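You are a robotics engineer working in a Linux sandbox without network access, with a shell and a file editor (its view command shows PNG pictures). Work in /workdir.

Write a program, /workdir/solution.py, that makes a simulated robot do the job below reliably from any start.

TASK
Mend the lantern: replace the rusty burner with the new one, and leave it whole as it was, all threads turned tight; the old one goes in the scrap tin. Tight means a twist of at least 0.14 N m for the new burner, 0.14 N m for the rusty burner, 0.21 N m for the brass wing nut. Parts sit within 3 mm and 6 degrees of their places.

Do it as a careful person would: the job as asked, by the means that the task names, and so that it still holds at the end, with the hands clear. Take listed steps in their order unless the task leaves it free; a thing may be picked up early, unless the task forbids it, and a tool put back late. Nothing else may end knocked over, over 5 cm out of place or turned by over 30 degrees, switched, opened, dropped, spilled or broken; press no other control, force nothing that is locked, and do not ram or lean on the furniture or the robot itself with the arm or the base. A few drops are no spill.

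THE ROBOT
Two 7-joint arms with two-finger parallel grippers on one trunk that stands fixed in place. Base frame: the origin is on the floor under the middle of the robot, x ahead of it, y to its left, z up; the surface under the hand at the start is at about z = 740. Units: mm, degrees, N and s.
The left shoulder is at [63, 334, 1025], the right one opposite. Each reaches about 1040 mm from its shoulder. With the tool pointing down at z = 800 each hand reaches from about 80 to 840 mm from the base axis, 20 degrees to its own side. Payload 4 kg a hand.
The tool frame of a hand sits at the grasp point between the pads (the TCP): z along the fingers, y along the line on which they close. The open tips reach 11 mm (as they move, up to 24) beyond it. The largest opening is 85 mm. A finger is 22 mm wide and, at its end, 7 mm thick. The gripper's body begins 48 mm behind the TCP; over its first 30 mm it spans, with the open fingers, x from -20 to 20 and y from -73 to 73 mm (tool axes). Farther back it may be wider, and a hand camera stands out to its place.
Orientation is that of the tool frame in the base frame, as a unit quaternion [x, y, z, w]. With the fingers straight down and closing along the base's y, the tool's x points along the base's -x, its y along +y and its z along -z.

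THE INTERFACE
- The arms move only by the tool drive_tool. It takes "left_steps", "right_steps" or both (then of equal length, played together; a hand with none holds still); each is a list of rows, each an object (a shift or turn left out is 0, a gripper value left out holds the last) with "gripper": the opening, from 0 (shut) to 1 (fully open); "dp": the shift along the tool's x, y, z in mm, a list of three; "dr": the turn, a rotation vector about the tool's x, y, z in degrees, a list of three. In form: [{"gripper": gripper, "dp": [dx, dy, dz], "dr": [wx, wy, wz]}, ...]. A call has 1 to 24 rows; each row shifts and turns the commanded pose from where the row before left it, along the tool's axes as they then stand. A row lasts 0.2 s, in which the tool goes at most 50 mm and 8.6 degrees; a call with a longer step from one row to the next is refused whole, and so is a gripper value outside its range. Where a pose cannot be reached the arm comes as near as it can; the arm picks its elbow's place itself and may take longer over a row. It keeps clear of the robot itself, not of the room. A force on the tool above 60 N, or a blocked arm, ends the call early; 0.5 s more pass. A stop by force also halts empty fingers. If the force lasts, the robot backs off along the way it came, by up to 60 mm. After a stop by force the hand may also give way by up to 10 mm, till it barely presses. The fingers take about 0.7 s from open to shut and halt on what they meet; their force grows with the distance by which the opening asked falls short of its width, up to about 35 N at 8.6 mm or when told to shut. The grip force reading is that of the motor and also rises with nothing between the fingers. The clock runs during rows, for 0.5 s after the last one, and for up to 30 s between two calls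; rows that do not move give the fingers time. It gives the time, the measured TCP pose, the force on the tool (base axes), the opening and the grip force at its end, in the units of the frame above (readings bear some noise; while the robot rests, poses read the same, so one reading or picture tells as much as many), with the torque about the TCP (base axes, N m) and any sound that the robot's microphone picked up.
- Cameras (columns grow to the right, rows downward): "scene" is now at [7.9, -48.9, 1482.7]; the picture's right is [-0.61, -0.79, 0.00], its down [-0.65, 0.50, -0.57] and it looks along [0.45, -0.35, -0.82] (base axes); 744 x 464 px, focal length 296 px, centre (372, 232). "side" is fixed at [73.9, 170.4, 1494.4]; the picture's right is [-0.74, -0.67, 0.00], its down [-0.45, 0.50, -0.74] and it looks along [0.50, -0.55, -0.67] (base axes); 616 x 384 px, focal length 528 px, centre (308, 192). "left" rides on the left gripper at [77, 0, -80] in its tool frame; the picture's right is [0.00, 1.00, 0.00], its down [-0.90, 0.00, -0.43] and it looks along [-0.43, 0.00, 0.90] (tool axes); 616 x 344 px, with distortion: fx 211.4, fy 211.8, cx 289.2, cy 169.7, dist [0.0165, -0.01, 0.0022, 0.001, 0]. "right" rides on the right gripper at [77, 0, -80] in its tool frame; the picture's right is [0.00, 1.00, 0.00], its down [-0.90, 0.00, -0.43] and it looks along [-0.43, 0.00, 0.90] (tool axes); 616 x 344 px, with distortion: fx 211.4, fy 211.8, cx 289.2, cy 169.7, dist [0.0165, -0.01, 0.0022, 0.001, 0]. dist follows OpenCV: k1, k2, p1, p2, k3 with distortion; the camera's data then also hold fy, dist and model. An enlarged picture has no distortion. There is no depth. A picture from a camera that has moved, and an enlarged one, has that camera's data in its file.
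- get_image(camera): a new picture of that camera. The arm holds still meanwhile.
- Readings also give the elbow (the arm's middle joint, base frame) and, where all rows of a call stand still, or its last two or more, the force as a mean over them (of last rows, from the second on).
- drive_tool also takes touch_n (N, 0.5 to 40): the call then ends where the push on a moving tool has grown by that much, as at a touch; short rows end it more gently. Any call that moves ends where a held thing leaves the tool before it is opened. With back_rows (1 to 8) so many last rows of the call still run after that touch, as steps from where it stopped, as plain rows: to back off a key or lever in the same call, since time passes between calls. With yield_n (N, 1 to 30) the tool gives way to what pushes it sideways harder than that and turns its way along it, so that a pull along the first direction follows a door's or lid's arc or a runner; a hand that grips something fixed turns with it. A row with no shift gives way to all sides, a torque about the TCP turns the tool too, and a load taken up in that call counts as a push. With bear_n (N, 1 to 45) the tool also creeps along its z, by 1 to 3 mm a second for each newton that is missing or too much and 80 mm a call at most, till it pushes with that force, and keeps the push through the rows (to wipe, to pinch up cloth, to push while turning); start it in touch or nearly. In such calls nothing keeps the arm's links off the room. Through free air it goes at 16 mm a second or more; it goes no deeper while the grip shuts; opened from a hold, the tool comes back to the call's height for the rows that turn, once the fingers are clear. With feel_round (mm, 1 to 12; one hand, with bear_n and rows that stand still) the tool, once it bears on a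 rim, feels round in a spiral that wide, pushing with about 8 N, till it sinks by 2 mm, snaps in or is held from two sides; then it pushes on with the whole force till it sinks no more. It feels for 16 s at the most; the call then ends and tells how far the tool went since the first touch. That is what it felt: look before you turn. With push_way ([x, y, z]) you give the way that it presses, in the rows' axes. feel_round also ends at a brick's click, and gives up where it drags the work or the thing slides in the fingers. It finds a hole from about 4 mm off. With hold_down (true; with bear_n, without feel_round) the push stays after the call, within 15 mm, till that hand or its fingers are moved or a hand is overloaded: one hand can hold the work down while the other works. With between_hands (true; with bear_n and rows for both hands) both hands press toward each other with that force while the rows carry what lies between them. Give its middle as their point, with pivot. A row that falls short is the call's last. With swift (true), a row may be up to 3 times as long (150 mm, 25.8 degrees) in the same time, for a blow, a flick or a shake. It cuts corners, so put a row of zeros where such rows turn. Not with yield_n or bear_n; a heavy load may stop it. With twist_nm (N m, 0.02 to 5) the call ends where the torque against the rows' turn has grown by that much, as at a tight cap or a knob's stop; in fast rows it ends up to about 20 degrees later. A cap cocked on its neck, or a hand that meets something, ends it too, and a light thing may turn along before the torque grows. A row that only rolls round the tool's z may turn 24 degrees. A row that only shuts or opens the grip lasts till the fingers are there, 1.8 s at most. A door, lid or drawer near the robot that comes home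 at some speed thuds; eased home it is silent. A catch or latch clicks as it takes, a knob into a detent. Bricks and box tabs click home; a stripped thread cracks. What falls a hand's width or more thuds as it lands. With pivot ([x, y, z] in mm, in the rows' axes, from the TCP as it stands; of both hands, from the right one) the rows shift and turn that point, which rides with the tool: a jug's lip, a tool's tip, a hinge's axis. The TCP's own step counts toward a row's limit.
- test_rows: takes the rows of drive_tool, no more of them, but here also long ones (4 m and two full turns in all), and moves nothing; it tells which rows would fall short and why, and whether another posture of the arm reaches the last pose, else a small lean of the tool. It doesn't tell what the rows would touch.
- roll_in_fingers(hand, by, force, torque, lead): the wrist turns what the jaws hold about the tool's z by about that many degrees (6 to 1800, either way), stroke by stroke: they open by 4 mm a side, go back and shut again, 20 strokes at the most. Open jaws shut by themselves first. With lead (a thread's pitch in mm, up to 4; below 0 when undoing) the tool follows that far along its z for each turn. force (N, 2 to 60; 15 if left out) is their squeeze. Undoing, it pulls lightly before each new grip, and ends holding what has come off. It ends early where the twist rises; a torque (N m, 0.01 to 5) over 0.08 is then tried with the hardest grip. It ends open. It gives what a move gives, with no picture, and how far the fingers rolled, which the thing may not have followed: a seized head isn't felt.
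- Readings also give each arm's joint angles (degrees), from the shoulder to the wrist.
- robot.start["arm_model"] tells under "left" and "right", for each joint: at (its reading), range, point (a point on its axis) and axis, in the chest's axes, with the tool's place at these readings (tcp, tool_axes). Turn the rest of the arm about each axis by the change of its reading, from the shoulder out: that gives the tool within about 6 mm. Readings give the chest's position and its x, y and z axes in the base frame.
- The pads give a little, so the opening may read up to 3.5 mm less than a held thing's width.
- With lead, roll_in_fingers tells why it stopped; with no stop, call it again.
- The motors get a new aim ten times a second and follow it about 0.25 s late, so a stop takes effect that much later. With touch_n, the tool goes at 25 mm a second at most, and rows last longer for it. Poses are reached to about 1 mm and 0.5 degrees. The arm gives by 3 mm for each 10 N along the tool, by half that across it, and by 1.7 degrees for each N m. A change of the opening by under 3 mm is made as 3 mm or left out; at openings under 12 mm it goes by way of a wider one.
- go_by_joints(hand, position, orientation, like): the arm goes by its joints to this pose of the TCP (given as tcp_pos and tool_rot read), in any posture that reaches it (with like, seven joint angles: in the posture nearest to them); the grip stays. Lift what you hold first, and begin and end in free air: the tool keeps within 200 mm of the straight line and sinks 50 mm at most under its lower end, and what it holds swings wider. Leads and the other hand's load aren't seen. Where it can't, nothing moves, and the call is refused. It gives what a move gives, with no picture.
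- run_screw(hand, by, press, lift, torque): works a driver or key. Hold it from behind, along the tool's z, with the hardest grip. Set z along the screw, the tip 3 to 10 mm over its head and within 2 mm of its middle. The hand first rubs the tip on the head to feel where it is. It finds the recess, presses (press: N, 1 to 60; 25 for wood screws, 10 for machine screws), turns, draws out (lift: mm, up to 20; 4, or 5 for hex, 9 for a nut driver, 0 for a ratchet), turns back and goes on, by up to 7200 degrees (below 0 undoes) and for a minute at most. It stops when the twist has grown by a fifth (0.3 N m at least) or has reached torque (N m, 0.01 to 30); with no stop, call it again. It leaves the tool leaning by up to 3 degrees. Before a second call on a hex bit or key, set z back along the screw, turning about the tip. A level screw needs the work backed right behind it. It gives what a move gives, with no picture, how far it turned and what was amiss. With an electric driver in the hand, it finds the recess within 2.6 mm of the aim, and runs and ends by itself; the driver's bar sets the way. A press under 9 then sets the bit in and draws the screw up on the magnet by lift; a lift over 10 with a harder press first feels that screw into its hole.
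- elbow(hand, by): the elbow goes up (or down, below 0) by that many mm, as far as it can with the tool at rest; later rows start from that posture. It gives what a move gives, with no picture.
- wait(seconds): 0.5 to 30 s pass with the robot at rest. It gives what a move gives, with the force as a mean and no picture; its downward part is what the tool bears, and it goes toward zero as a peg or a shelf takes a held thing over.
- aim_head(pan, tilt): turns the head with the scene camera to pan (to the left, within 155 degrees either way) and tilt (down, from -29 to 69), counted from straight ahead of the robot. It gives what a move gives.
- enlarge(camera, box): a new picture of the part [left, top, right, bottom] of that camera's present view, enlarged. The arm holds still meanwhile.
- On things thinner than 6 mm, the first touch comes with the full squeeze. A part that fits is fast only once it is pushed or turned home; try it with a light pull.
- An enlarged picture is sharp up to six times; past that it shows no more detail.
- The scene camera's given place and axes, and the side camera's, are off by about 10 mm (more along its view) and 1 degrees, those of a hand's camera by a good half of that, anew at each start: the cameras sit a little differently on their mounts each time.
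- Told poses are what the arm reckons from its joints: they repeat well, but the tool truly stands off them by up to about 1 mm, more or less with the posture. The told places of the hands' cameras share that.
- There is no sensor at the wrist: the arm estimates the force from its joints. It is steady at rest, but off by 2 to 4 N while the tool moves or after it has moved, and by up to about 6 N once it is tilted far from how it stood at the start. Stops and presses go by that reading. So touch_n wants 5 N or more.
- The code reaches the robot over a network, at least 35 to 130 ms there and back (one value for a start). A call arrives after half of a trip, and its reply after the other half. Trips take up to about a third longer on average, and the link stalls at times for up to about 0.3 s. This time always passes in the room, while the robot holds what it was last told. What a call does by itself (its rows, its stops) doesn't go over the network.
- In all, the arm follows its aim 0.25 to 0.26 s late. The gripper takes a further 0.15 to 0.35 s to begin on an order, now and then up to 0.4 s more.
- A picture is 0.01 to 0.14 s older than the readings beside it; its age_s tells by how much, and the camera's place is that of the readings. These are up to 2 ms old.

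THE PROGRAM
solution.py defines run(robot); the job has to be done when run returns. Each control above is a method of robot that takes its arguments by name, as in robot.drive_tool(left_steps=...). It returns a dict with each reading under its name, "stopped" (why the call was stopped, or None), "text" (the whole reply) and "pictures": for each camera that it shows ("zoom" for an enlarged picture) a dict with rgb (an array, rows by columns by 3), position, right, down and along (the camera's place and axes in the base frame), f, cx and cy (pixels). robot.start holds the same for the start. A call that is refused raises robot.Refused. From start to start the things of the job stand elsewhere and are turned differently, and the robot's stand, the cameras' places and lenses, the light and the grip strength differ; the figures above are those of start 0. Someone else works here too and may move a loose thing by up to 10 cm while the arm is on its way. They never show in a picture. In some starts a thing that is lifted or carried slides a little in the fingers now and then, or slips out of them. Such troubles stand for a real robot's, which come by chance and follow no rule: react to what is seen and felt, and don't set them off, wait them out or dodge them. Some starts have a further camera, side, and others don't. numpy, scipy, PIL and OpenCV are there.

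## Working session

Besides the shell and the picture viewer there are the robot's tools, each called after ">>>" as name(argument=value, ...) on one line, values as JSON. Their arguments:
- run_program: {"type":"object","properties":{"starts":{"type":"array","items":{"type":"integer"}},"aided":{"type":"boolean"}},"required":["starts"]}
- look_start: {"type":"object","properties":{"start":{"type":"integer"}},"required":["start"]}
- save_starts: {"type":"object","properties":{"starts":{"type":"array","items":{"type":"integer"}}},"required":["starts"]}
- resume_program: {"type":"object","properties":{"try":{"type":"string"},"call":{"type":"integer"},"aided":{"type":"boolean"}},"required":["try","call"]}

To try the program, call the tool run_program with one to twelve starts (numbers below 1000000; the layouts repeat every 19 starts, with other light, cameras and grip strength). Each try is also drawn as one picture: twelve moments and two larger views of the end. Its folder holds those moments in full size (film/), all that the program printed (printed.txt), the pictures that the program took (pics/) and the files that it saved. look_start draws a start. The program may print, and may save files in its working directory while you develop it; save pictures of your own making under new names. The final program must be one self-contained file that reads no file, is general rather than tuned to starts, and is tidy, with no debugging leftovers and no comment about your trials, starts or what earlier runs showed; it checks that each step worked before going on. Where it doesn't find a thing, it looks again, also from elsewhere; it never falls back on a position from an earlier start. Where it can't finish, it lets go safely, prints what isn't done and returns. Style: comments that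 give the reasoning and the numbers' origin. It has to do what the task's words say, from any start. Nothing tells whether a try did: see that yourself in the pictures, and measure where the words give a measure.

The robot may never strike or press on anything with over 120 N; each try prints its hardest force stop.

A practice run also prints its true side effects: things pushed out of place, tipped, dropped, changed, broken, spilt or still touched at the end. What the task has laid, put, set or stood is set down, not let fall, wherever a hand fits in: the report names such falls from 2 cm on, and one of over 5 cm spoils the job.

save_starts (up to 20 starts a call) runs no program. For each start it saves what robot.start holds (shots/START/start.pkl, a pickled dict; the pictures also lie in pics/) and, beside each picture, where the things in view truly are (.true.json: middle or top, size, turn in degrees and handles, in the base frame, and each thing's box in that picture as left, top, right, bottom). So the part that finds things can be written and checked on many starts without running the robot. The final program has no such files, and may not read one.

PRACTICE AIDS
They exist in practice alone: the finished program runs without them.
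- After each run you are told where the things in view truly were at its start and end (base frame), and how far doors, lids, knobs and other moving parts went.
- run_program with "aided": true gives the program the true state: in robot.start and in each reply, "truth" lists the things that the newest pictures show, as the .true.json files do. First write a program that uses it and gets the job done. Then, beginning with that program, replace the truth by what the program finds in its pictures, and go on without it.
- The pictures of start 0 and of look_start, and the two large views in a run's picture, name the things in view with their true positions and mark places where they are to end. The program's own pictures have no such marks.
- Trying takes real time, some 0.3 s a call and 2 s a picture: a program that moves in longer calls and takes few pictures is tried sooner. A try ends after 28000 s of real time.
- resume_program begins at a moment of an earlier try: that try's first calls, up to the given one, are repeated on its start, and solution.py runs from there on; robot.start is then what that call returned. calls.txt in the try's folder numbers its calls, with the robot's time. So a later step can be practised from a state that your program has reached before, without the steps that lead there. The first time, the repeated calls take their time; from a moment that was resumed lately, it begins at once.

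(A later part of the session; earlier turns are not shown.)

```bash
cd /workdir && sed -n 381,740p src/d_job.py
```

```text
        """The shut left fingers on the tank's top, which is flat enough up to 50 mm from its middle.

        They lean in at 30 degrees with the camera underneath, which leaves the room between the posts to the
        right hand.
        """
        tip = np.append(self.at["lantern"][:2, 3] + radius * toward(HOLD_BEARING), BENCH + np.interp(radius, [20, 50], [41.5, 37.5]))
        return pointing_down(tip, HOLD_BEARING, -60) @ np.linalg.inv(LEFT_TIP)

    def hold_down(self, radius):
        """Presses on the tank, so that the threads can't turn the lantern. The right hand's camera is over it."""
        hand = self.left
        if self.hold is None:
            outside = shifted(self.press_pose(radius), *(80 * toward(HOLD_BEARING)), 70)
            hand.move(shifted(outside, dz=110), opening=0)
            hand.lift_elbow()
            hand.move(outside, 25)
            hand.arrive(outside)
            self.hold = hand.pose
        else:
            self.ease_off()
        self.measure_lantern()
        press = self.press_pose(radius)
        hand.move(shifted(press, dz=9), 20)
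        touched = hand.move(shifted(press, dz=-8), 2, touch_n=6)
        self.hold = hand.pose
        if not touched or abs(hand.pose[2, 3] - press[2, 3]) > 6:
            self.release_hold()
            raise Trouble("the left hand does not find the tank's top")
        how = dict(bear_n=32, hold_down=True, push_way=(-UP @ press[:3, :3]).round(3).tolist())
        idle = np.array(hand.read("wrist_force"))
        hand.play([None] * 5, **how)
        for _ in range(2):                # the arm gives unevenly and would shove the tank sideways: ease that off
            drag = (hand.read("wrist_force") - idle)[:2]
            if length(drag) > 4:
                hand.play([shifted(hand.aim, *(0.35 * drag)), None, None], **how)

    def ease_off(self):
        """The press has taken the commanded pose 20 mm or so below the tool: up till it is gone, and a little more."""
        hand = self.left
        for _ in range(8):
            if hand.read("wrist_force")[2] < 7:
                break
            hand.rise(7, 4)
        hand.rise(5, 5)
        hand.aim = hand.pose

    def release_hold(self):
        hand = self.left
        if self.hold is not None:
            self.right.rise_to(BENCH + 240)
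            self.ease_off()
            hand.move(shifted(hand.aim, *(100 * toward(HOLD_BEARING)), 100), 20)
            hand.move(LEFT_REST)
            hand.lift_elbow()
            self.hold = None

    def keep_hold(self, thread):
        """Holds the lantern down, anew if the push has faded or the tips aren't where this thread wants them."""
        radius = apart(self.left.pose @ LEFT_TIP, self.at["lantern"])
        if self.hold is None or self.left.read("wrist_force")[2] < 18 or abs(radius - thread.hold) > 2.5:
            self.hold_down(thread.hold)
            self.measure_lantern()

    # ------------------------------------------------------------ threads

    def stroke_back(self, name, angle):
        """Lets go, swings the wrist back and grips again, nearer to where the part has drawn the hand."""
        hand, part = self.right, PARTS[name]
        lift = part.thread.lift if angle else 0
        high = shifted(hand.aim, *(hand.pose - hand.aim)[:2, 3] / 2)
        high[2, 3] = self.seat_of(name)[2, 3] + part.thread.level(self.engaged[name]) + part.grip + lift
        swing = hand.rolls(high, angle)
        steps = [None, *swing, None, *line(swing[-1], shifted(swing[-1], dz=-lift), 12)] if lift else swing
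        hand.holding = 0.0
        hand.play([part.opening, high, *steps, None, 0.0])
        if abs(hand.width - part.width) > 2.5:
            raise Trouble(f"lost the grip on the {part.label}")

    def bearing_on(self, name):
        """The hand's bearing, counted from the posts' line."""
        thread = PARTS[name].thread
        middle = (thread.low + thread.high) / 2
        return middle + wrap(heading_of(self.right.aim) - self.posts - middle)

    def turn(self, name, angle, pace, **options):
        """Turns the gripped part, following its thread's lead. Returns why it stopped."""
        hand, thread = self.right, PARTS[name].thread
        before, engaged = self.bearing_on(name), self.engaged[name]
        stopped = hand.roll(angle, thread.level(engaged - angle) - thread.level(engaged), pace, **options)
        self.engaged[name] -= self.bearing_on(name) - before
        return stopped

    def comes_free(self):
        """A light pull: a thread that still holds stops it within 3 mm."""
        hand = self.right
        start = hand.aim
        if hand.rise(8, 2, touch_n=8):
            hand.move(start, 3)
            return False
        return True

    def unscrew(self, name):
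        """Turns the gripped part off its thread. The first stroke, against the tight thread, is a slow one."""
        hand, part = self.right, PARTS[name]
        thread, pace = part.thread, 12
        while self.engaged[name] > 100 or not self.comes_free():
            if self.engaged[name] < -1400:
                raise Trouble(f"the {part.label} does not come off")
            if self.bearing_on(name) > thread.high - 20:
                self.stroke_back(name, thread.low - thread.high)
            self.turn(name, thread.high - self.bearing_on(name), pace)
            pace = 23
        self.take(name, upright(hand.pose[:2, 3], 0, hand.pose[2, 3] - part.grip))
        hand.rise(part.hover - 7, 5)

    def screw_home(self, name):
        """Turns the held part, which rests on its thread's mouth, till it is tight.

        A stroke ends where the twist has grown by 0.4 N m, about twice what is asked. Some of that is the arm's own
        friction, so a last 14 degrees follow; the twist that goes away as the fingers open is then the thread's.
        """
        hand, part = self.right, PARTS[name]
        thread, last_pull = part.thread, -math.inf
        self.load, self.fitted[name], self.engaged[name] = None, frame(part.seat), 0.0
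        hand.holding = 0.0
        while self.engaged[name] < thread.run + 900:
            if self.bearing_on(name) < thread.low + 20:
                self.stroke_back(name, thread.high - thread.low)
            pace = 23 if self.engaged[name] < thread.run - 300 else 10
            if not self.turn(name, thread.low - self.bearing_on(name), pace, twist_nm=0.4):
                continue
            again = self.engaged[name] - last_pull < 25
            if self.bearing_on(name) < thread.low + 12 and not thread.lift:
                self.stroke_back(name, 60)
            self.turn(name, -14, 5)
            last_pull, twist = self.engaged[name], hand.read("wrist_torque")[2]
            hand.open(part.opening)
            if again or abs(twist - hand.read("wrist_torque")[2]) > 0.25:
                if self.engaged[name] < 0.87 * thread.run:
                    raise Trouble(f"the {part.label} binds before it is home")
                return
            self.stroke_back(name, 0)
        self.engaged[name] = 0.0
        raise Trouble(f"the {part.label} does not get tight")

    # ------------------------------------------------------------ parts on the lantern

    def clear_of(self, name):
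        """Lifts the open fingers off a part on the lantern; between the posts they first turn well clear of those."""
        hand = self.right
        if PARTS[name].thread is BURNER and length(between(self.seat_of(name), hand.aim)[:3, 3]) < 60:
            hand.roll(-35 - self.bearing_on(name))
        hand.move(self.above(name, hand.aim), 12)

    def measure_lantern(self):
        if not self.eye.on_bench("lantern") and not self.eye.on_bench("lantern", rough=True):
            self.release_hold()
            self.search("lantern")
            raise Trouble("the lantern has been moved")

    def go_over(self, name):
        """Goes above a part's seat and measures the lantern. From along the posts, the near one would hide the middle."""
        self.right.lift_elbow()
        self.travel(self.above(name, self.grip_on(name, self.seat_of(name), self.posts - 32 * PARTS[name].round)), PARTS[name].opening)
        self.measure_lantern()
        if PARTS[name].thread:
            self.keep_hold(PARTS[name].thread)

    def take_off(self, name):
        hand, part = self.right, PARTS[name]
        self.go_over(name)
        if not self.eye.on_lantern(name):
            raise Trouble(f"the {part.label} is not on its seat")
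        pose, bearing = self.pose_of(name), heading_of(hand.aim)
        if part.thread:
            pose[2, 3] = self.seat_of(name)[2, 3] + part.thread.level(self.engaged[name])
        if not part.round:
            bearing = heading_of(facing(pose, self.posts + 60 * (name in NUTS)))
        tool = self.grip_on(name, pose, bearing)
        if abs(hand.spin_to(tool)) > 8:
            hand.roll(hand.spin_to(tool))
        if not self.close_on(name, tool):
            raise Trouble(f"no grip on the {part.label}")
        if part.thread:
            self.unscrew(name)
        else:
            self.take(name, pose)
            if name == "globe":
                self.shed_cup()
            hand.move(shifted(tool, dz=part.hover + 6), 4)

    def shed_cup(self):
        """The cup tends to cling to the globe; wagging it against the burner, which it rings, strips it off."""
        base = self.right.aim
        for _ in range(4):
            self.right.play([shifted(base, dz=z) @ frame((0, y, 0)) for y, z in
                             ((0, 3), (6, 3), (6, 5), (-6, 5), (-6, 7), (6, 7), (6, 9), (0, 9))])
            if not self.eye.cup_rises(7):
                return
        self.right.move(base, 3)
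        self.fitted["globe"] = frame(PARTS["globe"].seat)
        self.let_go(PARTS["globe"].opening)
        raise Trouble("the cup clings to the globe")

    def tool_for(self, seat):
        """The tool's pose that has the load on this seat. A thread starts at the high end of the wrist's stroke."""
        part = PARTS[self.load]
        bearing = self.posts + (part.thread.high if part.thread else -32 * part.round)
        if not part.round and not part.thread:
            return facing(seat, bearing) @ np.linalg.inv(self.in_hand)
        return spun(seat, bearing - heading_of(seat @ np.linalg.inv(self.in_hand))) @ np.linalg.inv(self.in_hand)

    def held_true(self):
        """Whether the load sits in the fingers as a straight grip leaves it. Only so does it go between the posts."""
        part = PARTS[self.load]
        return 180 - tilt_of(self.in_hand) < (3 if part.thread else 7) and abs(self.in_hand[2, 3] - part.grip) < 4 \
            and abs(self.right.width - part.width) < 2.5

    def put_on(self):
        """Lowers the load onto its seat, or onto its thread's mouth. The height at the touch tells whether it went in."""
        hand, name = self.right, self.load
        part = PARTS[name]
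        mouth = part.thread.level(0) if part.thread else 0
        if not self.held_true():
            raise Trouble(f"the {part.label} is held askew")
        self.travel(shifted(self.tool_for(self.seat_of(name)), dz=part.hover + 10))
        for attempt in range(3):
            if not (self.eye.in_hand() and self.held_true()):
                raise Trouble(f"the {part.label} has shifted in the fingers")
            tool = self.tool_for(self.eye.seat(name))
            hand.move(shifted(tool, dz=part.hover), 3)
            hand.trim()
            hand.play(line(shifted(tool, dz=part.hover), shifted(tool, dz=mouth - 5), 2), touch_n=6)
            if hand.pose[2, 3] - tool[2, 3] - mouth > 2.3 and (attempt or name in NUTS):
                hand.play([None] * 3, bear_n=8, feel_round=3)
            if abs(hand.pose[2, 3] - tool[2, 3] - mouth) < 2.3:
                return
            hand.move(shifted(hand.aim, dz=tool[2, 3] + part.hover + 10 - hand.aim[2, 3]), 4)
        raise Trouble(f"the {part.label} does not go on")

    def refit(self):
        name = self.load
        part = PARTS[name]
        self.put_on()
        if part.thread:
            self.screw_home(name)
        else:
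            self.fitted[name] = frame(part.seat)
            self.let_go(part.opening)
        self.clear_of(name)
        self.measure_lantern()
        if not self.eye.on_lantern(name) or length(self.fitted[name][:3, 3] - part.seat) > 2.5:
            raise Trouble(f"the {part.label} does not sit in its place")

    def scrap(self):
        """Sets the load down in the middle of the tin, after a look at the tin from just over its rim."""
        for _ in range(3):
            goal = self.heading_for(shifted(self.at["tin"], dz=TIN_FLOOR), but="tin")
            self.travel(shifted(goal @ np.linalg.inv(self.in_hand), dz=50))
            if self.eye.on_bench("tin"):
                goal[:2, 3] = self.at["tin"][:2, 3]
                self.set_down(goal)
                return
            self.at["tin"] = next(self.eye.candidates([self.eye.look()], "tin"), self.at["tin"])
        self.park()
        self.search("tin")
        raise Trouble("the scrap tin was not in its place")

    # ------------------------------------------------------------ the whole job

    def put_down(self):
        if self.load == "lantern":
            self.set_down(upright(self.pose_of("lantern")[:2, 3], heading_of(self.pose_of("lantern"))))
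        else:
            self.park()

    def recover(self, name):
        """After a mishap: frees the hand and finds out where the part is."""
        hand, part = self.right, PARTS[name]
        if hand.holding:
            self.put_down()
        elif self.load == "lantern":      # it was only just over the bench
            self.at[name] = upright(self.pose_of(name)[:2, 3], heading_of(self.pose_of(name)))
        elif self.load and apart(hand.pose, self.seat_of(name)) < 70:       # it may have fallen onto its seat
            self.fitted[name], self.engaged[name] = frame(part.seat), 0.0
        self.let_go(max(part.opening, hand.width))
        self.clear_of(name)
        if name in self.fitted:
            self.go_over(name)
            if not self.eye.on_lantern(name):
                self.search(name)
        elif name not in self.at:
            self.search(name)

    def persist(self, name, step):
        """Does a step with a part. After a mishap it starts over from where the part then is."""
        for attempt in range(TRIES):
            try:
                if attempt:
                    self.recover(name)
                return step()
            except Trouble:
                if attempt == TRIES - 1:
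                    raise

    def move_part(self, name, deliver):
        if name in self.fitted:
            self.take_off(name)
        else:
            if deliver == self.refit and PARTS[name].thread:
                self.go_over(name)
            self.pick_up(name)
        deliver()

    def draw_near(self):
        self.carry_lantern(upright(self.work, WORK_HEADING))

    def put_back(self):
        self.release_hold()
        if self.home is not None:
            self.carry_lantern(self.home)

    def steps(self):
        """The new burner is parked first: that clears the place of work and brings it within easy reach."""
        def each(names, wording, deliver):
            return [(wording.format(PARTS[name].label), name, functools.partial(self.move_part, name, deliver))
                    for name in names]

        return [*each(["new"], "put the {} ready", self.park),
                ("draw the lantern near", "lantern", self.draw_near),
                *each([*NUTS, "hood", "globe", "cup"], "take the {} off", self.park),
                *each(["rusty"], "put the {} in the scrap tin", self.scrap),
                *each(["new", "cup", "globe", "hood", *NUTS], "fit the {}", self.refit),
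                ("put the lantern back", "lantern", self.put_back)]

    def stand_clear(self):
        """Sets down whatever is held and lifts both hands away, as far as that can be done."""
        hand = self.right
        with contextlib.suppress(Stuck):
            if hand.holding:
                self.put_down()
        with contextlib.suppress(Stuck):
            self.lay_down()
        with contextlib.suppress(Stuck):
            hand.rise_to(BENCH + 270)
            self.release_hold()


def run(robot):
    job = Job(robot)
    to_do = job.steps()
    try:
        job.survey()
        while to_do:
            job.persist(*to_do[0][1:])
            to_do.pop(0)
        print("The lantern is whole again with the new burner in it, and the rusty one is in the scrap tin.")
    except Stuck as cause:
        print(f"Stopped: {cause}. Not done: {'; '.join(step[0] for step in to_do)}.")
    job.stand_clear()
```

```bash
cd /workdir && python dev/mk.py real && cat dev/lg.sh dev/ed.py dev/data.py && cat tmp/c2.py
```

```text
#!/bin/bash
# lg.sh run from to [width]
awk -v a=$2 -v b=$3 '{ if ($1 ~ /^[0-9]+$/) c=$1; if (c>=a && c<=b) print }' /workdir/runs/$1/log.txt | grep -v " PIC$" | sed 's/|tank [^|\[]*|tank/|tank/; s/stopped in row \([0-9]*\) (right hand): /stop\1 /; s/the force on the tool changed by as much as was asked.*/touch/' | cut -c1-${4:-190}
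def sub(f, a, b, n=1):
    s=open(f).read()
    assert s.count(a)>=1, (f,a)
    assert n==0 or s.count(a)==n, (f,a,s.count(a))
    open(f,'w').write(s.replace(a,b))
def cut(f,a,b,new):
    s=open(f).read()
    i=s.index(a); j=s.index(b,i) if b else len(s)
    open(f,'w').write(s[:i]+new+s[j:])
G,H,P,F,S,E,J=['/workdir/src/'+x for x in ('a_geometry.py','b_hand.py','c_1shapes.py','c_2fit.py','c_3scene.py','c_4eye.py','d_job.py')]
import sys, glob, pickle, os
import numpy as np, cv2
os.chdir('/workdir')
for f in ['src/a_geometry.py', 'src/b_hand.py'] + sorted(glob.glob('src/c_*.py')) + ['src/d_job.py']:
    exec(compile(open(f).read(), f, 'exec'), globals())
TN = {"nut": "wing nut", "hood": "lantern hood", "globe": "glass globe", "cup": "globe cup", "rusty": "rusty burner",
      "burner": "new burner", "lantern": "lantern tank", "tin": "scrap tin"}

def load(run):
    shots = pickle.load(open(run + '/shots.pkl', 'rb'))
    files = sorted(glob.glob(run + '/pics/*_zoom.png'))
    for d, f in zip(shots, files[len(files) - len(shots):]):
        d['file'] = f; d['run'] = run
        d['tool'] = frame(d['last']['right_tcp_pos'], Rotation.from_quat(d['last']['right_tool_rot']).as_rotvec(degrees=True))
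    return shots

def picture(d):
    return dict(d['cam'], rgb=cv2.imread(d['file'])[..., ::-1].copy())

def trues(d, shape):
    return [upright(t['centre'], t['yaw'], t['foot_top_z'][0]) for t in d['truth'] or [] if TN[shape] in t['name'] and 'centre' in t]

def true(d, shape, near=None):
    c = trues(d, shape)
    if not c: return None
    if near is not None:
        c.sort(key=lambda p: apart(p, near))
        return spun(c[0], 180 * round((heading_of(near) - heading_of(c[0])) / 180))
    return c[0]

def mont(ims, out, cols, W=None):
    if W: ims = [cv2.resize(i, (W, int(i.shape[0] * W / i.shape[1])), interpolation=cv2.INTER_AREA if W < i.shape[1] else cv2.INTER_CUBIC) for i in ims]
    H = max(i.shape[0] for i in ims); W = max(i.shape[1] for i in ims)
    ims = [np.pad(i, ((0, H - i.shape[0]), (0, W - i.shape[1]), (0, 0))) for i in ims]
    ims += [np.zeros_like(ims[0])] * (-len(ims) % cols)
    cv2.imwrite(out, np.vstack([np.hstack(ims[i:i + cols]) for i in range(0, len(ims), cols)]))
RUNS = sorted(glob.glob('runs/031_*') + glob.glob('runs/034_*'))
MOUNT = frame((77, 0, -80), (-19.97, -19.99, 88.3))
def told(d):
    c = d['cam']; C = np.eye(4)
    C[:3, :3] = Rotation.from_matrix(np.column_stack([c['right'], c['down'], c['along']])).as_matrix()
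    tool = C @ np.linalg.inv(MOUNT); tool[:3, 3] = d['last']['right_tcp_pos']
    return tool
def view(d, mount=MOUNT):
    tool = told(d)
    v = View(picture(d), tool, d['last']['right_width'])
    v.pose, v.screens = tool @ mount, posed(fingers(d['last']['right_width']), tool); v.raw = picture(d)['rgb']
    return v
def draw(v, sets, scale=1, reach=None):
    im = cv2.resize(v.raw[..., ::-1].copy(), None, fx=scale, fy=scale, interpolation=cv2.INTER_CUBIC)
    for (pts, ac), col in sets:
        if not len(pts): continue
        for p in (v.project(pts) + 0.5) * scale - 0.5:
            cv2.circle(im, (int(p[0] * 16), int(p[1] * 16)), 10, col, -1, cv2.LINE_AA, 4)
    return im
def whole(pose, names=('near nut', 'far nut', 'hood', 'globe', 'cup', 'rusty')):
    return posed(SHAPES['lantern'] + [s for n in names for s in posed(SHAPES[PARTS[n].shape], frame(PARTS[n].seat))], pose)
def where(tn, near):
    self.eye.look()
    c = [t for t in _truth[0] if tn in t['name'] and 'centre' in t]
    c.sort(key=lambda t: length(np.subtract(t['centre'][:2], near)))
    return c[0] if c else dict(centre=None, yaw=None, tilt=None)
self.search('far nut')
print(where('wing nut', self.at['far nut'][:2, 3]))
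for name, tn in (('hood', 'hood'),):
    for lean in (55, -40):
        self.pick_up(name)
        hand.rise_to(BENCH + 120)
        self.load = None
        hand.holding = 0
        self.travel(pointing_down((590, -610, BENCH + 100), -30, lean))
        hand.open(70)
        hand.rise_to(BENCH + 200)
        t = where(tn, (590, -610))
        c0 = _count[0]
        self.search(name)
        u = where(tn, self.at[name][:2, 3])
        print(name, t['centre'], t['yaw'], t['tilt'], '->', u['centre'], u['tilt'], 'calls', c0, _count[0])
```

>>> run_program(starts=[22,32,33,34,35,36,37,38,39,40,41,42], aided=true)

```text
start 22: the program ran to its end; ended at 1049 s after 483 calls; force stops 0; side effects: none; picture: runs/048_start22/film.png
truly, at the start (base frame, mm): lantern tank middle [695.0, -171.0, 820.0], turned -50.0 degrees; globe cup middle [695.0, -171.0, 805.0], turned -50.0 degrees; glass globe middle [695.0, -171.0, 842.0], turned -50.0 degrees; lantern hood middle [695.0, -171.0, 913.0], turned -50.0 degrees; new burner middle [656.0, -18.0, 759.0], turned -176.0 degrees; brass wing nut middle [657.0, -125.0, 896.0], turned -50.0 degrees; brass wing nut middle [734.0, -217.0, 896.0], turned -50.0 degrees; rusty burner middle [695.0, -171.0, 802.0], turned -50.0 degrees; scrap tin top [625.0, -400.0, 744.0], turned -90.0 degrees; scrap tin middle [625.0, -400.0, 757.0], turned -90.0 degrees
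truly, at the end (base frame, mm): lantern tank middle [695.0, -172.0, 820.0], turned -50.0 degrees; globe cup middle [695.0, -172.0, 805.0], turned -37.0 degrees; glass globe middle [696.0, -172.0, 842.0], turned 165.0 degrees; lantern hood middle [696.0, -171.0, 913.0], turned -50.0 degrees; new burner middle [695.0, -172.0, 802.0], turned 19.0 degrees; brass wing nut middle [657.0, -126.0, 896.0], turned 22.0 degrees; brass wing nut middle [734.0, -217.0, 896.0], turned 70.0 degrees; rusty burner middle [625.0, -399.0, 763.0], turned 154.0 degrees; scrap tin top [625.0, -400.0, 744.0], turned -90.0 degrees; fork bracket middle [560.0, 342.0, 802.0], turned -90.0 degrees; scrap tin middle [625.0, -400.0, 757.0], turned -90.0 degrees; fork bracket middle [635.0, 343.0, 802.0], turned -90.0 degrees; lantern leaflet middle [937.0, -422.0, 873.0], turned -91.0 degrees
The lantern is whole again with the new burner in it, and the rusty one is in the scrap tin.

start 32: the program ran to its end; ended at 595 s after 302 calls; force stops 0; side effects: none; picture: runs/048_start32/film.png
truly, at the start (base frame, mm): lantern tank middle [481.0, -70.0, 820.0], turned -165.0 degrees; globe cup middle [481.0, -70.0, 805.0], turned -165.0 degrees; glass globe middle [481.0, -70.0, 842.0], turned -165.0 degrees; lantern hood middle [481.0, -70.0, 913.0], turned -165.0 degrees; new burner middle [612.0, -110.0, 759.0], turned -58.0 degrees; brass wing nut middle [539.0, -55.0, 896.0], turned -165.0 degrees; brass wing nut middle [423.0, -85.0, 896.0], turned -165.0 degrees; rusty burner middle [481.0, -70.0, 802.0], turned -165.0 degrees; scrap tin top [604.0, -287.0, 744.0], turned -18.0 degrees; scrap tin middle [604.0, -287.0, 757.0], turned -18.0 degrees;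 fork bracket middle [510.0, 342.0, 802.0], turned -90.0 degrees; fork bracket middle [585.0, 342.0, 802.0], turned -90.0 degrees
truly, at the end (base frame, mm): lantern tank middle [483.0, -196.0, 820.0], turned 132.0 degrees; globe cup middle [360.0, -420.0, 746.0], turned -162.0 degrees; glass globe middle [419.0, -312.0, 781.0], turned -119.0 degrees; lantern hood middle [371.0, -550.0, 777.0], turned 165.0 degrees; new burner middle [337.0, -314.0, 759.0], turned -68.0 degrees; brass wing nut middle [350.0, -190.0, 750.0], turned 165.0 degrees; brass wing nut middle [350.0, -80.0, 750.0], turned 135.0 degrees; rusty burner middle [605.0, -286.0, 763.0], turned -27.0 degrees; scrap tin top [604.0, -287.0, 744.0], turned -18.0 degrees; scrap tin middle [604.0, -287.0, 757.0], turned -18.0 degrees; fork bracket middle [510.0, 342.0, 802.0], turned -90.0 degrees; fork bracket middle [585.0, 342.0, 802.0], turned -90.0 degrees; lantern leaflet middle [829.0, -425.0, 873.0], turned -94.0 degrees
! 269 the new burner has shifted in the fingers
! 270 the part has slid a long way in the fingers
! 297 the lantern has been moved
! 297 drive_tool was refused (1.0011764705882353 is not a number from 0 to 1)
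! 297 drive_tool was refused (1.0011764705882353 is not a number from 0 to 1)
! 297 drive_tool was refused (1.0011764705882353 is not a number from 0 to 1)
Stopped: drive_tool was refused (1.0011764705882353 is not a number from 0 to 1). Not done: fit the new burner; fit the globe cup; fit the globe; fit the hood; fit the near wing nut; fit the far wing nut; put the lantern back.

start 33: the program ran to its end; ended at 1058 s after 476 calls; force stops 0; side effects: none; picture: runs/048_start33/film.png
truly, at the start (base frame, mm): lantern tank middle [612.0, -139.0, 820.0], turned -47.0 degrees; globe cup middle [612.0, -139.0, 805.0], turned -47.0 degrees; glass globe middle [612.0, -139.0, 842.0], turned -47.0 degrees; lantern hood middle [612.0, -139.0, 913.0], turned -47.0 degrees; new burner middle [497.0, 25.0, 759.0], turned -131.0 degrees; brass wing nut middle [570.0, -95.0, 896.0], turned -47.0 degrees; brass wing nut middle [653.0, -182.0, 896.0], turned -47.0 degrees; rusty burner middle [612.0, -139.0, 802.0], turned -47.0 degrees; scrap tin top [575.0, -400.0, 744.0], turned -90.0 degrees; scrap tin middle [575.0, -400.0, 757.0], turned -90.0 degrees; fork bracket middle [510.0, 342.0, 802.0], turned -90.0 degrees; fork bracket middle [585.0, 342.0, 802.0], turned -90.0 degrees
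truly, at the end (base frame, mm): lantern tank middle [612.0, -139.0, 820.0], turned -47.0 degrees; globe cup middle [612.0, -140.0, 805.0], turned -47.0 degrees; glass globe middle [612.0, -140.0, 842.0], turned -47.0 degrees; lantern hood middle [612.0, -139.0, 913.0], turned -47.0 degrees; new burner middle [612.0, -139.0, 802.0], turned 69.0 degrees; brass wing nut middle [571.0, -95.0, 896.0], turned 60.0 degrees; brass wing nut middle [653.0, -182.0, 896.0], turned 48.0 degrees; rusty burner middle [576.0, -399.0, 763.0], turned 154.0 degrees; scrap tin top [575.0, -400.0, 744.0], turned -90.0 degrees; fork bracket middle [510.0, 342.0, 802.0], turned -90.0 degrees; fork bracket middle [585.0, 342.0, 802.0], turned -90.0 degrees; scrap tin middle [575.0, -400.0, 757.0], turned -90.0 degrees; lantern leaflet middle [791.0, -476.0, 873.0], turned -92.0 degrees
The lantern is whole again with the new burner in it, and the rusty one is in the scrap tin.

start 34: the program ran to its end; ended at 1030 s after 480 calls; force stops 0; side effects: none; picture: runs/048_start34/film.png
truly, at the start (base frame, mm): lantern tank middle [546.0, -243.0, 820.0], turned -14.0 degrees; globe cup middle [546.0, -243.0, 805.0], turned -14.0 degrees; glass globe middle [546.0, -243.0, 842.0], turned -14.0 degrees; lantern hood middle [546.0, -243.0, 913.0], turned -14.0 degrees; new burner middle [585.0, -15.0, 759.0], turned 102.0 degrees; brass wing nut middle [488.0, -227.0, 896.0], turned -14.0 degrees; brass wing nut middle [604.0, -258.0, 896.0], turned -14.0 degrees; rusty burner middle [546.0, -243.0, 802.0], turned -14.0 degrees; scrap tin top [625.0, -500.0, 744.0], turned -90.0 degrees; fork bracket middle [560.0, 242.0, 802.0], turned -90.0 degrees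; fork bracket middle [635.0, 242.0, 802.0], turned -90.0 degrees
truly, at the end (base frame, mm): lantern tank middle [547.0, -242.0, 820.0], turned -14.0 degrees; globe cup middle [547.0, -243.0, 805.0], turned -14.0 degrees; glass globe middle [547.0, -243.0, 842.0], turned -14.0 degrees; lantern hood middle [546.0, -242.0, 913.0], turned -14.0 degrees; new burner middle [547.0, -242.0, 802.0], turned -26.0 degrees; brass wing nut middle [489.0, -227.0, 896.0], turned 89.0 degrees; brass wing nut middle [605.0, -257.0, 896.0], turned 102.0 degrees; rusty burner middle [625.0, -500.0, 763.0], turned 156.0 degrees; scrap tin top [625.0, -500.0, 744.0], turned -90.0 degrees; fork bracket middle [560.0, 242.0, 802.0], turned -90.0 degrees; fork bracket middle [635.0, 242.0, 802.0], turned -90.0 degrees; scrap tin middle [625.0, -500.0, 757.0], turned -90.0 degrees; lantern leaflet middle [869.0, -502.0, 873.0], turned -89.0 degrees
The lantern is whole again with the new burner in it, and the rusty one is in the scrap tin.

start 35: the program ran to its end; ended at 1059 s after 497 calls; force stops 0; side effects: none; picture: runs/048_start35/film.png
truly, at the start (base frame, mm): lantern tank middle [644.0, -142.0, 820.0], turned -117.0 degrees; globe cup middle [644.0, -142.0, 805.0], turned -117.0 degrees; glass globe middle [644.0, -142.0, 842.0], turned -117.0 degrees; lantern hood middle [644.0, -142.0, 913.0], turned -117.0 degrees; new burner middle [457.0, -117.0, 759.0], turned -104.0 degrees; brass wing nut middle [671.0, -89.0, 896.0], turned -117.0 degrees; brass wing nut middle [616.0, -195.0, 896.0], turned -117.0 degrees; rusty burner middle [644.0, -142.0, 802.0], turned -117.0 degrees; scrap tin top [575.0, -400.0, 744.0], turned -90.0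 degrees; scrap tin middle [575.0, -400.0, 757.0], turned -90.0 degrees
truly, at the end (base frame, mm): lantern tank middle [643.0, -143.0, 820.0], turned -116.0 degrees; globe cup middle [644.0, -143.0, 805.0], turned -115.0 degrees; glass globe middle [643.0, -143.0, 842.0], turned -116.0 degrees; lantern hood middle [644.0, -142.0, 913.0], turned -116.0 degrees; new burner middle [643.0, -143.0, 802.0], turned -142.0 degrees; brass wing nut middle [670.0, -89.0, 896.0], turned -11.0 degrees; brass wing nut middle [617.0, -197.0, 896.0], turned -11.0 degrees; rusty burner middle [576.0, -399.0, 763.0], turned -27.0 degrees; scrap tin top [575.0, -400.0, 744.0], turned -90.0 degrees; fork bracket middle [510.0, 342.0, 802.0], turned -90.0 degrees; fork bracket middle [585.0, 342.0, 802.0], turned -90.0 degrees; scrap tin middle [575.0, -400.0, 757.0], turned -90.0 degrees; lantern leaflet middle [862.0, -431.0, 873.0], turned -89.0 degrees
! 268 the new burner is held askew
The lantern is whole again with the new burner in it, and the rusty one is in the scrap tin.

start 36: the program ran to its end; ended at 1026 s after 469 calls; force stops 0; side effects: none; picture: runs/048_start36/film.png
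truly, at the start (base frame, mm): lantern tank middle [671.0, -79.0, 820.0], turned -93.0 degrees; globe cup middle [671.0, -79.0, 805.0], turned -93.0 degrees; glass globe middle [671.0, -79.0, 842.0], turned -93.0 degrees; lantern hood middle [671.0, -79.0, 913.0], turned -93.0 degrees; new burner middle [427.0, -110.0, 759.0], turned -85.0 degrees; brass wing nut middle [673.0, -19.0, 896.0], turned -93.0 degrees; brass wing nut middle [668.0, -139.0, 896.0], turned -93.0 degrees; rusty burner middle [671.0, -79.0, 802.0], turned -93.0 degrees; scrap tin top [575.0, -400.0, 744.0], turned -90.0 degrees; scrap tin middle [575.0, -400.0, 757.0], turned -90.0 degrees; fork bracket middle [510.0, 342.0, 802.0], turned -90.0 degrees
truly, at the end (base frame, mm): lantern tank middle [671.0, -78.0, 820.0], turned -93.0 degrees; globe cup middle [671.0, -78.0, 805.0], turned -92.0 degrees; glass globe middle [672.0, -78.0, 842.0], turned -92.0 degrees; lantern hood middle [670.0, -78.0, 913.0], turned -93.0 degrees; new burner middle [671.0, -78.0, 802.0], turned 68.0 degrees; brass wing nut middle [674.0, -18.0, 896.0], turned -1.0 degrees; brass wing nut middle [669.0, -138.0, 896.0], turned 10.0 degrees; rusty burner middle [574.0, -399.0, 763.0], turned 151.0 degrees; scrap tin top [575.0, -400.0, 744.0], turned -90.0 degrees; fork bracket middle [510.0, 342.0, 802.0], turned -90.0 degrees; fork bracket middle [585.0, 342.0, 802.0], turned -90.0 degrees; scrap tin middle [575.0, -400.0, 757.0], turned -90.0 degrees
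The lantern is whole again with the new burner in it, and the rusty one is in the scrap tin.

start 37: the program ran to its end; ended at 1118 s after 525 calls; force stops 0; side effects: none; picture: runs/048_start37/film.png
truly, at the start (base frame, mm): lantern tank middle [651.0, -242.0, 820.0], turned -102.0 degrees; globe cup middle [651.0, -242.0, 805.0], turned -102.0 degrees; glass globe middle [651.0, -242.0, 842.0], turned -102.0 degrees; lantern hood middle [651.0, -242.0, 913.0], turned -102.0 degrees; new burner middle [652.0, -47.0, 759.0], turned 108.0 degrees; brass wing nut middle [663.0, -184.0, 896.0], turned -102.0 degrees; brass wing nut middle [638.0, -301.0, 896.0], turned -102.0 degrees; rusty burner middle [651.0, -242.0, 802.0], turned -102.0 degrees; scrap tin top [625.0, -450.0, 744.0], turned -90.0 degrees; scrap tin middle [625.0, -450.0, 757.0], turned -90.0 degrees; fork bracket middle [560.0, 292.0, 802.0], turned -90.0 degrees; fork bracket middle [635.0, 293.0, 802.0], turned -90.0 degrees
truly, at the end (base frame, mm): lantern tank middle [651.0, -242.0, 820.0], turned -101.0 degrees; globe cup middle [650.0, -243.0, 805.0], turned -101.0 degrees; glass globe middle [651.0, -243.0, 842.0], turned -94.0 degrees; lantern hood middle [651.0, -242.0, 913.0], turned -101.0 degrees; new burner middle [651.0, -242.0, 802.0], turned -112.0 degrees; brass wing nut middle [663.0, -183.0, 896.0], turned -169.0 degrees; brass wing nut middle [639.0, -301.0, 896.0], turned 6.0 degrees; rusty burner middle [626.0, -450.0, 763.0], turned 153.0 degrees; scrap tin top [625.0, -450.0, 744.0], turned -90.0 degrees; fork bracket middle [560.0, 292.0, 802.0], turned -90.0 degrees; scrap tin middle [625.0, -450.0, 757.0], turned -90.0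 degrees; lantern leaflet middle [927.0, -402.0, 873.0], turned -88.0 degrees; fork bracket middle [635.0, 293.0, 802.0], turned -90.0 degrees
! 34 the part slipped out of the fingers
! 379 the part slipped out of the fingers
! 398 the near wing nut is held askew
The lantern is whole again with the new burner in it, and the rusty one is in the scrap tin.

start 38: the program ran to its end; ended at 1041 s after 467 calls; force stops 0; side effects: none; picture: runs/048_start38/film.png
truly, at the start (base frame, mm): lantern tank middle [519.0, -271.0, 820.0], turned -95.0 degrees; globe cup middle [519.0, -271.0, 805.0], turned -95.0 degrees; glass globe middle [519.0, -271.0, 842.0], turned -95.0 degrees; lantern hood middle [519.0, -271.0, 913.0], turned -95.0 degrees; new burner middle [530.0, -48.0, 759.0], turned -162.0 degrees; brass wing nut middle [524.0, -211.0, 896.0], turned -95.0 degrees; brass wing nut middle [514.0, -331.0, 896.0], turned -95.0 degrees; rusty burner middle [519.0, -271.0, 802.0], turned -95.0 degrees; scrap tin top [575.0, -450.0, 744.0], turned -90.0 degrees; scrap tin middle [575.0, -450.0, 757.0], turned -90.0 degrees
truly, at the end (base frame, mm): lantern tank middle [518.0, -272.0, 820.0], turned -94.0 degrees; globe cup middle [518.0, -272.0, 805.0], turned -94.0 degrees; glass globe middle [519.0, -272.0, 842.0], turned -94.0 degrees; lantern hood middle [518.0, -272.0, 913.0], turned -94.0 degrees; new burner middle [518.0, -272.0, 802.0], turned -8.0 degrees; brass wing nut middle [523.0, -212.0, 896.0], turned 25.0 degrees; brass wing nut middle [514.0, -332.0, 896.0], turned -12.0 degrees; rusty burner middle [575.0, -450.0, 763.0], turned 154.0 degrees; scrap tin top [575.0, -450.0, 744.0], turned -90.0 degrees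; fork bracket middle [510.0, 292.0, 802.0], turned -90.0 degrees; scrap tin middle [575.0, -450.0, 757.0], turned -90.0 degrees; fork bracket middle [585.0, 292.0, 802.0], turned -90.0 degrees
The lantern is whole again with the new burner in it, and the rusty one is in the scrap tin.

start 39: the program ran to its end; ended at 1039 s after 476 calls; force stops 0; side effects: none; picture: runs/048_start39/film.png
truly, at the start (base frame, mm): lantern tank middle [627.0, -209.0, 820.0], turned -107.0 degrees; globe cup middle [627.0, -209.0, 805.0], turned -107.0 degrees; glass globe middle [627.0, -209.0, 842.0], turned -107.0 degrees; lantern hood middle [627.0, -209.0, 913.0], turned -107.0 degrees; new burner middle [419.0, 105.0, 759.0], turned 17.0 degrees; brass wing nut middle [645.0, -151.0, 896.0], turned -107.0 degrees; brass wing nut middle [610.0, -266.0, 896.0], turned -107.0 degrees; rusty burner middle [627.0, -209.0, 802.0], turned -107.0 degrees; scrap tin top [575.0, -400.0, 744.0], turned -90.0 degrees; scrap tin middle [575.0, -400.0, 757.0], turned -90.0 degrees
truly, at the end (base frame, mm): lantern tank middle [627.0, -208.0, 820.0], turned -107.0 degrees; globe cup middle [627.0, -207.0, 805.0], turned -92.0 degrees; glass globe middle [628.0, -207.0, 842.0], turned -107.0 degrees; lantern hood middle [627.0, -208.0, 913.0], turned -107.0 degrees; new burner middle [627.0, -208.0, 802.0], turned -23.0 degrees; brass wing nut middle [644.0, -151.0, 896.0], turned -7.0 degrees; brass wing nut middle [609.0, -265.0, 896.0], turned -9.0 degrees; rusty burner middle [576.0, -400.0, 763.0], turned -27.0 degrees; scrap tin top [575.0, -400.0, 744.0], turned -90.0 degrees; scrap tin middle [575.0, -400.0, 757.0], turned -90.0 degrees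; fork bracket middle [510.0, 342.0, 802.0], turned -90.0 degrees; lantern leaflet middle [873.0, -359.0, 873.0], turned -86.0 degrees; fork bracket middle [585.0, 342.0, 802.0], turned -90.0 degrees
The lantern is whole again with the new burner in it, and the rusty one is in the scrap tin.

start 40: the program ran to its end; ended at 205 s after 136 calls; force stops 0; side effects: none; picture: runs/048_start40/film.png
truly, at the start (base frame, mm): lantern tank middle [585.0, -230.0, 820.0], turned -75.0 degrees; globe cup middle [585.0, -230.0, 805.0], turned -75.0 degrees; glass globe middle [585.0, -230.0, 842.0], turned -75.0 degrees; lantern hood middle [585.0, -230.0, 913.0], turned -75.0 degrees; new burner middle [554.0, 34.0, 759.0], turned 68.0 degrees; brass wing nut middle [570.0, -172.0, 896.0], turned -75.0 degrees; brass wing nut middle [600.0, -288.0, 896.0], turned -75.0 degrees; rusty burner middle [585.0, -230.0, 802.0], turned -75.0 degrees; scrap tin top [575.0, -450.0, 744.0], turned -90.0 degrees; scrap tin middle [575.0, -450.0, 757.0], turned -90.0 degrees
truly, at the end (base frame, mm): lantern tank middle [585.0, -230.0, 820.0], turned -75.0 degrees; globe cup middle [585.0, -230.0, 805.0], turned -75.0 degrees; glass globe middle [585.0, -230.0, 842.0], turned -75.0 degrees; lantern hood middle [585.0, -230.0, 913.0], turned -75.0 degrees; new burner middle [554.0, 34.0, 759.0], turned 68.0 degrees; brass wing nut middle [570.0, -172.0, 896.0], turned -75.0 degrees; brass wing nut middle [600.0, -288.0, 896.0], turned -75.0 degrees; rusty burner middle [585.0, -230.0, 802.0], turned -75.0 degrees; scrap tin top [575.0, -450.0, 744.0], turned -90.0 degrees; fork bracket middle [510.0, 292.0, 802.0], turned -90.0 degrees;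 scrap tin middle [575.0, -450.0, 757.0], turned -90.0 degrees; fork bracket middle [585.0, 292.0, 802.0], turned -90.0 degrees; lantern leaflet middle [817.0, -559.0, 873.0], turned -95.0 degrees
! 134 the lantern is not to be found
Stopped: the lantern is not to be found. Not done: put the new burner ready; draw the lantern near; take the near wing nut off; take the far wing nut off; take the hood off; take the globe off; take the globe cup off; put the rusty burner in the scrap tin; fit the new burner; fit the globe cup; fit the globe; fit the hood; fit the near wing nut; fit the far wing nut; put the lantern back.

start 41: the program ran to its end; ended at 1012 s after 466 calls; force stops 0; side effects: none; picture: runs/048_start41/film.png
truly, at the start (base frame, mm): lantern tank middle [695.0, -171.0, 820.0], turned -50.0 degrees; globe cup middle [695.0, -171.0, 805.0], turned -50.0 degrees; glass globe middle [695.0, -171.0, 842.0], turned -50.0 degrees; lantern hood middle [695.0, -171.0, 913.0], turned -50.0 degrees; new burner middle [656.0, -18.0, 759.0], turned -176.0 degrees; brass wing nut middle [657.0, -125.0, 896.0], turned -50.0 degrees; brass wing nut middle [734.0, -217.0, 896.0], turned -50.0 degrees; rusty burner middle [695.0, -171.0, 802.0], turned -50.0 degrees; scrap tin top [625.0, -400.0, 744.0], turned -90.0 degrees; scrap tin middle [625.0, -400.0, 757.0], turned -90.0 degrees; fork bracket middle [560.0, 342.0, 802.0], turned -90.0 degrees
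truly, at the end (base frame, mm): lantern tank middle [696.0, -171.0, 820.0], turned -50.0 degrees; globe cup middle [696.0, -172.0, 805.0], turned -33.0 degrees; glass globe middle [697.0, -172.0, 842.0], turned -50.0 degrees; lantern hood middle [696.0, -172.0, 913.0], turned -50.0 degrees; new burner middle [696.0, -171.0, 802.0], turned 21.0 degrees; brass wing nut middle [658.0, -125.0, 896.0], turned 41.0 degrees; brass wing nut middle [735.0, -217.0, 896.0], turned 49.0 degrees; rusty burner middle [625.0, -400.0, 763.0], turned 153.0 degrees; scrap tin top [625.0, -400.0, 744.0], turned -90.0 degrees; fork bracket middle [560.0, 342.0, 802.0], turned -90.0 degrees; scrap tin middle [625.0, -400.0, 757.0], turned -90.0 degrees; fork bracket middle [635.0, 343.0, 802.0], turned -90.0 degrees; lantern leaflet middle [937.0, -422.0, 873.0], turned -91.0 degrees
The lantern is whole again with the new burner in it, and the rusty one is in the scrap tin.

start 42: the program ran to its end; ended at 1025 s after 467 calls; force stops 0; side effects: none; picture: runs/048_start42/film.png
truly, at the start (base frame, mm): lantern tank middle [595.0, -103.0, 820.0], turned -135.0 degrees; globe cup middle [595.0, -103.0, 805.0], turned -135.0 degrees; glass globe middle [595.0, -103.0, 842.0], turned -135.0 degrees; lantern hood middle [595.0, -103.0, 913.0], turned -135.0 degrees; new burner middle [725.0, 55.0, 759.0], turned -63.0 degrees; brass wing nut middle [637.0, -60.0, 896.0], turned -135.0 degrees; brass wing nut middle [553.0, -146.0, 896.0], turned -135.0 degrees; rusty burner middle [595.0, -103.0, 802.0], turned -135.0 degrees; scrap tin top [564.0, -305.0, 744.0], turned 140.0 degrees
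truly, at the end (base frame, mm): lantern tank middle [595.0, -102.0, 820.0], turned -134.0 degrees; globe cup middle [596.0, -102.0, 805.0], turned -134.0 degrees; glass globe middle [595.0, -101.0, 842.0], turned -134.0 degrees; lantern hood middle [596.0, -102.0, 913.0], turned -134.0 degrees; new burner middle [595.0, -102.0, 802.0], turned -175.0 degrees; brass wing nut middle [637.0, -59.0, 896.0], turned -28.0 degrees; brass wing nut middle [554.0, -145.0, 896.0], turned -29.0 degrees; rusty burner middle [565.0, -304.0, 763.0], turned -21.0 degrees; scrap tin top [564.0, -305.0, 744.0], turned 140.0 degrees; fork bracket middle [510.0, 342.0, 802.0], turned -90.0 degrees; scrap tin middle [564.0, -305.0, 757.0], turned 140.0 degrees; fork bracket middle [585.0, 342.0, 802.0], turned -90.0 degrees
The lantern is whole again with the new burner in it, and the rusty one is in the scrap tin.
```

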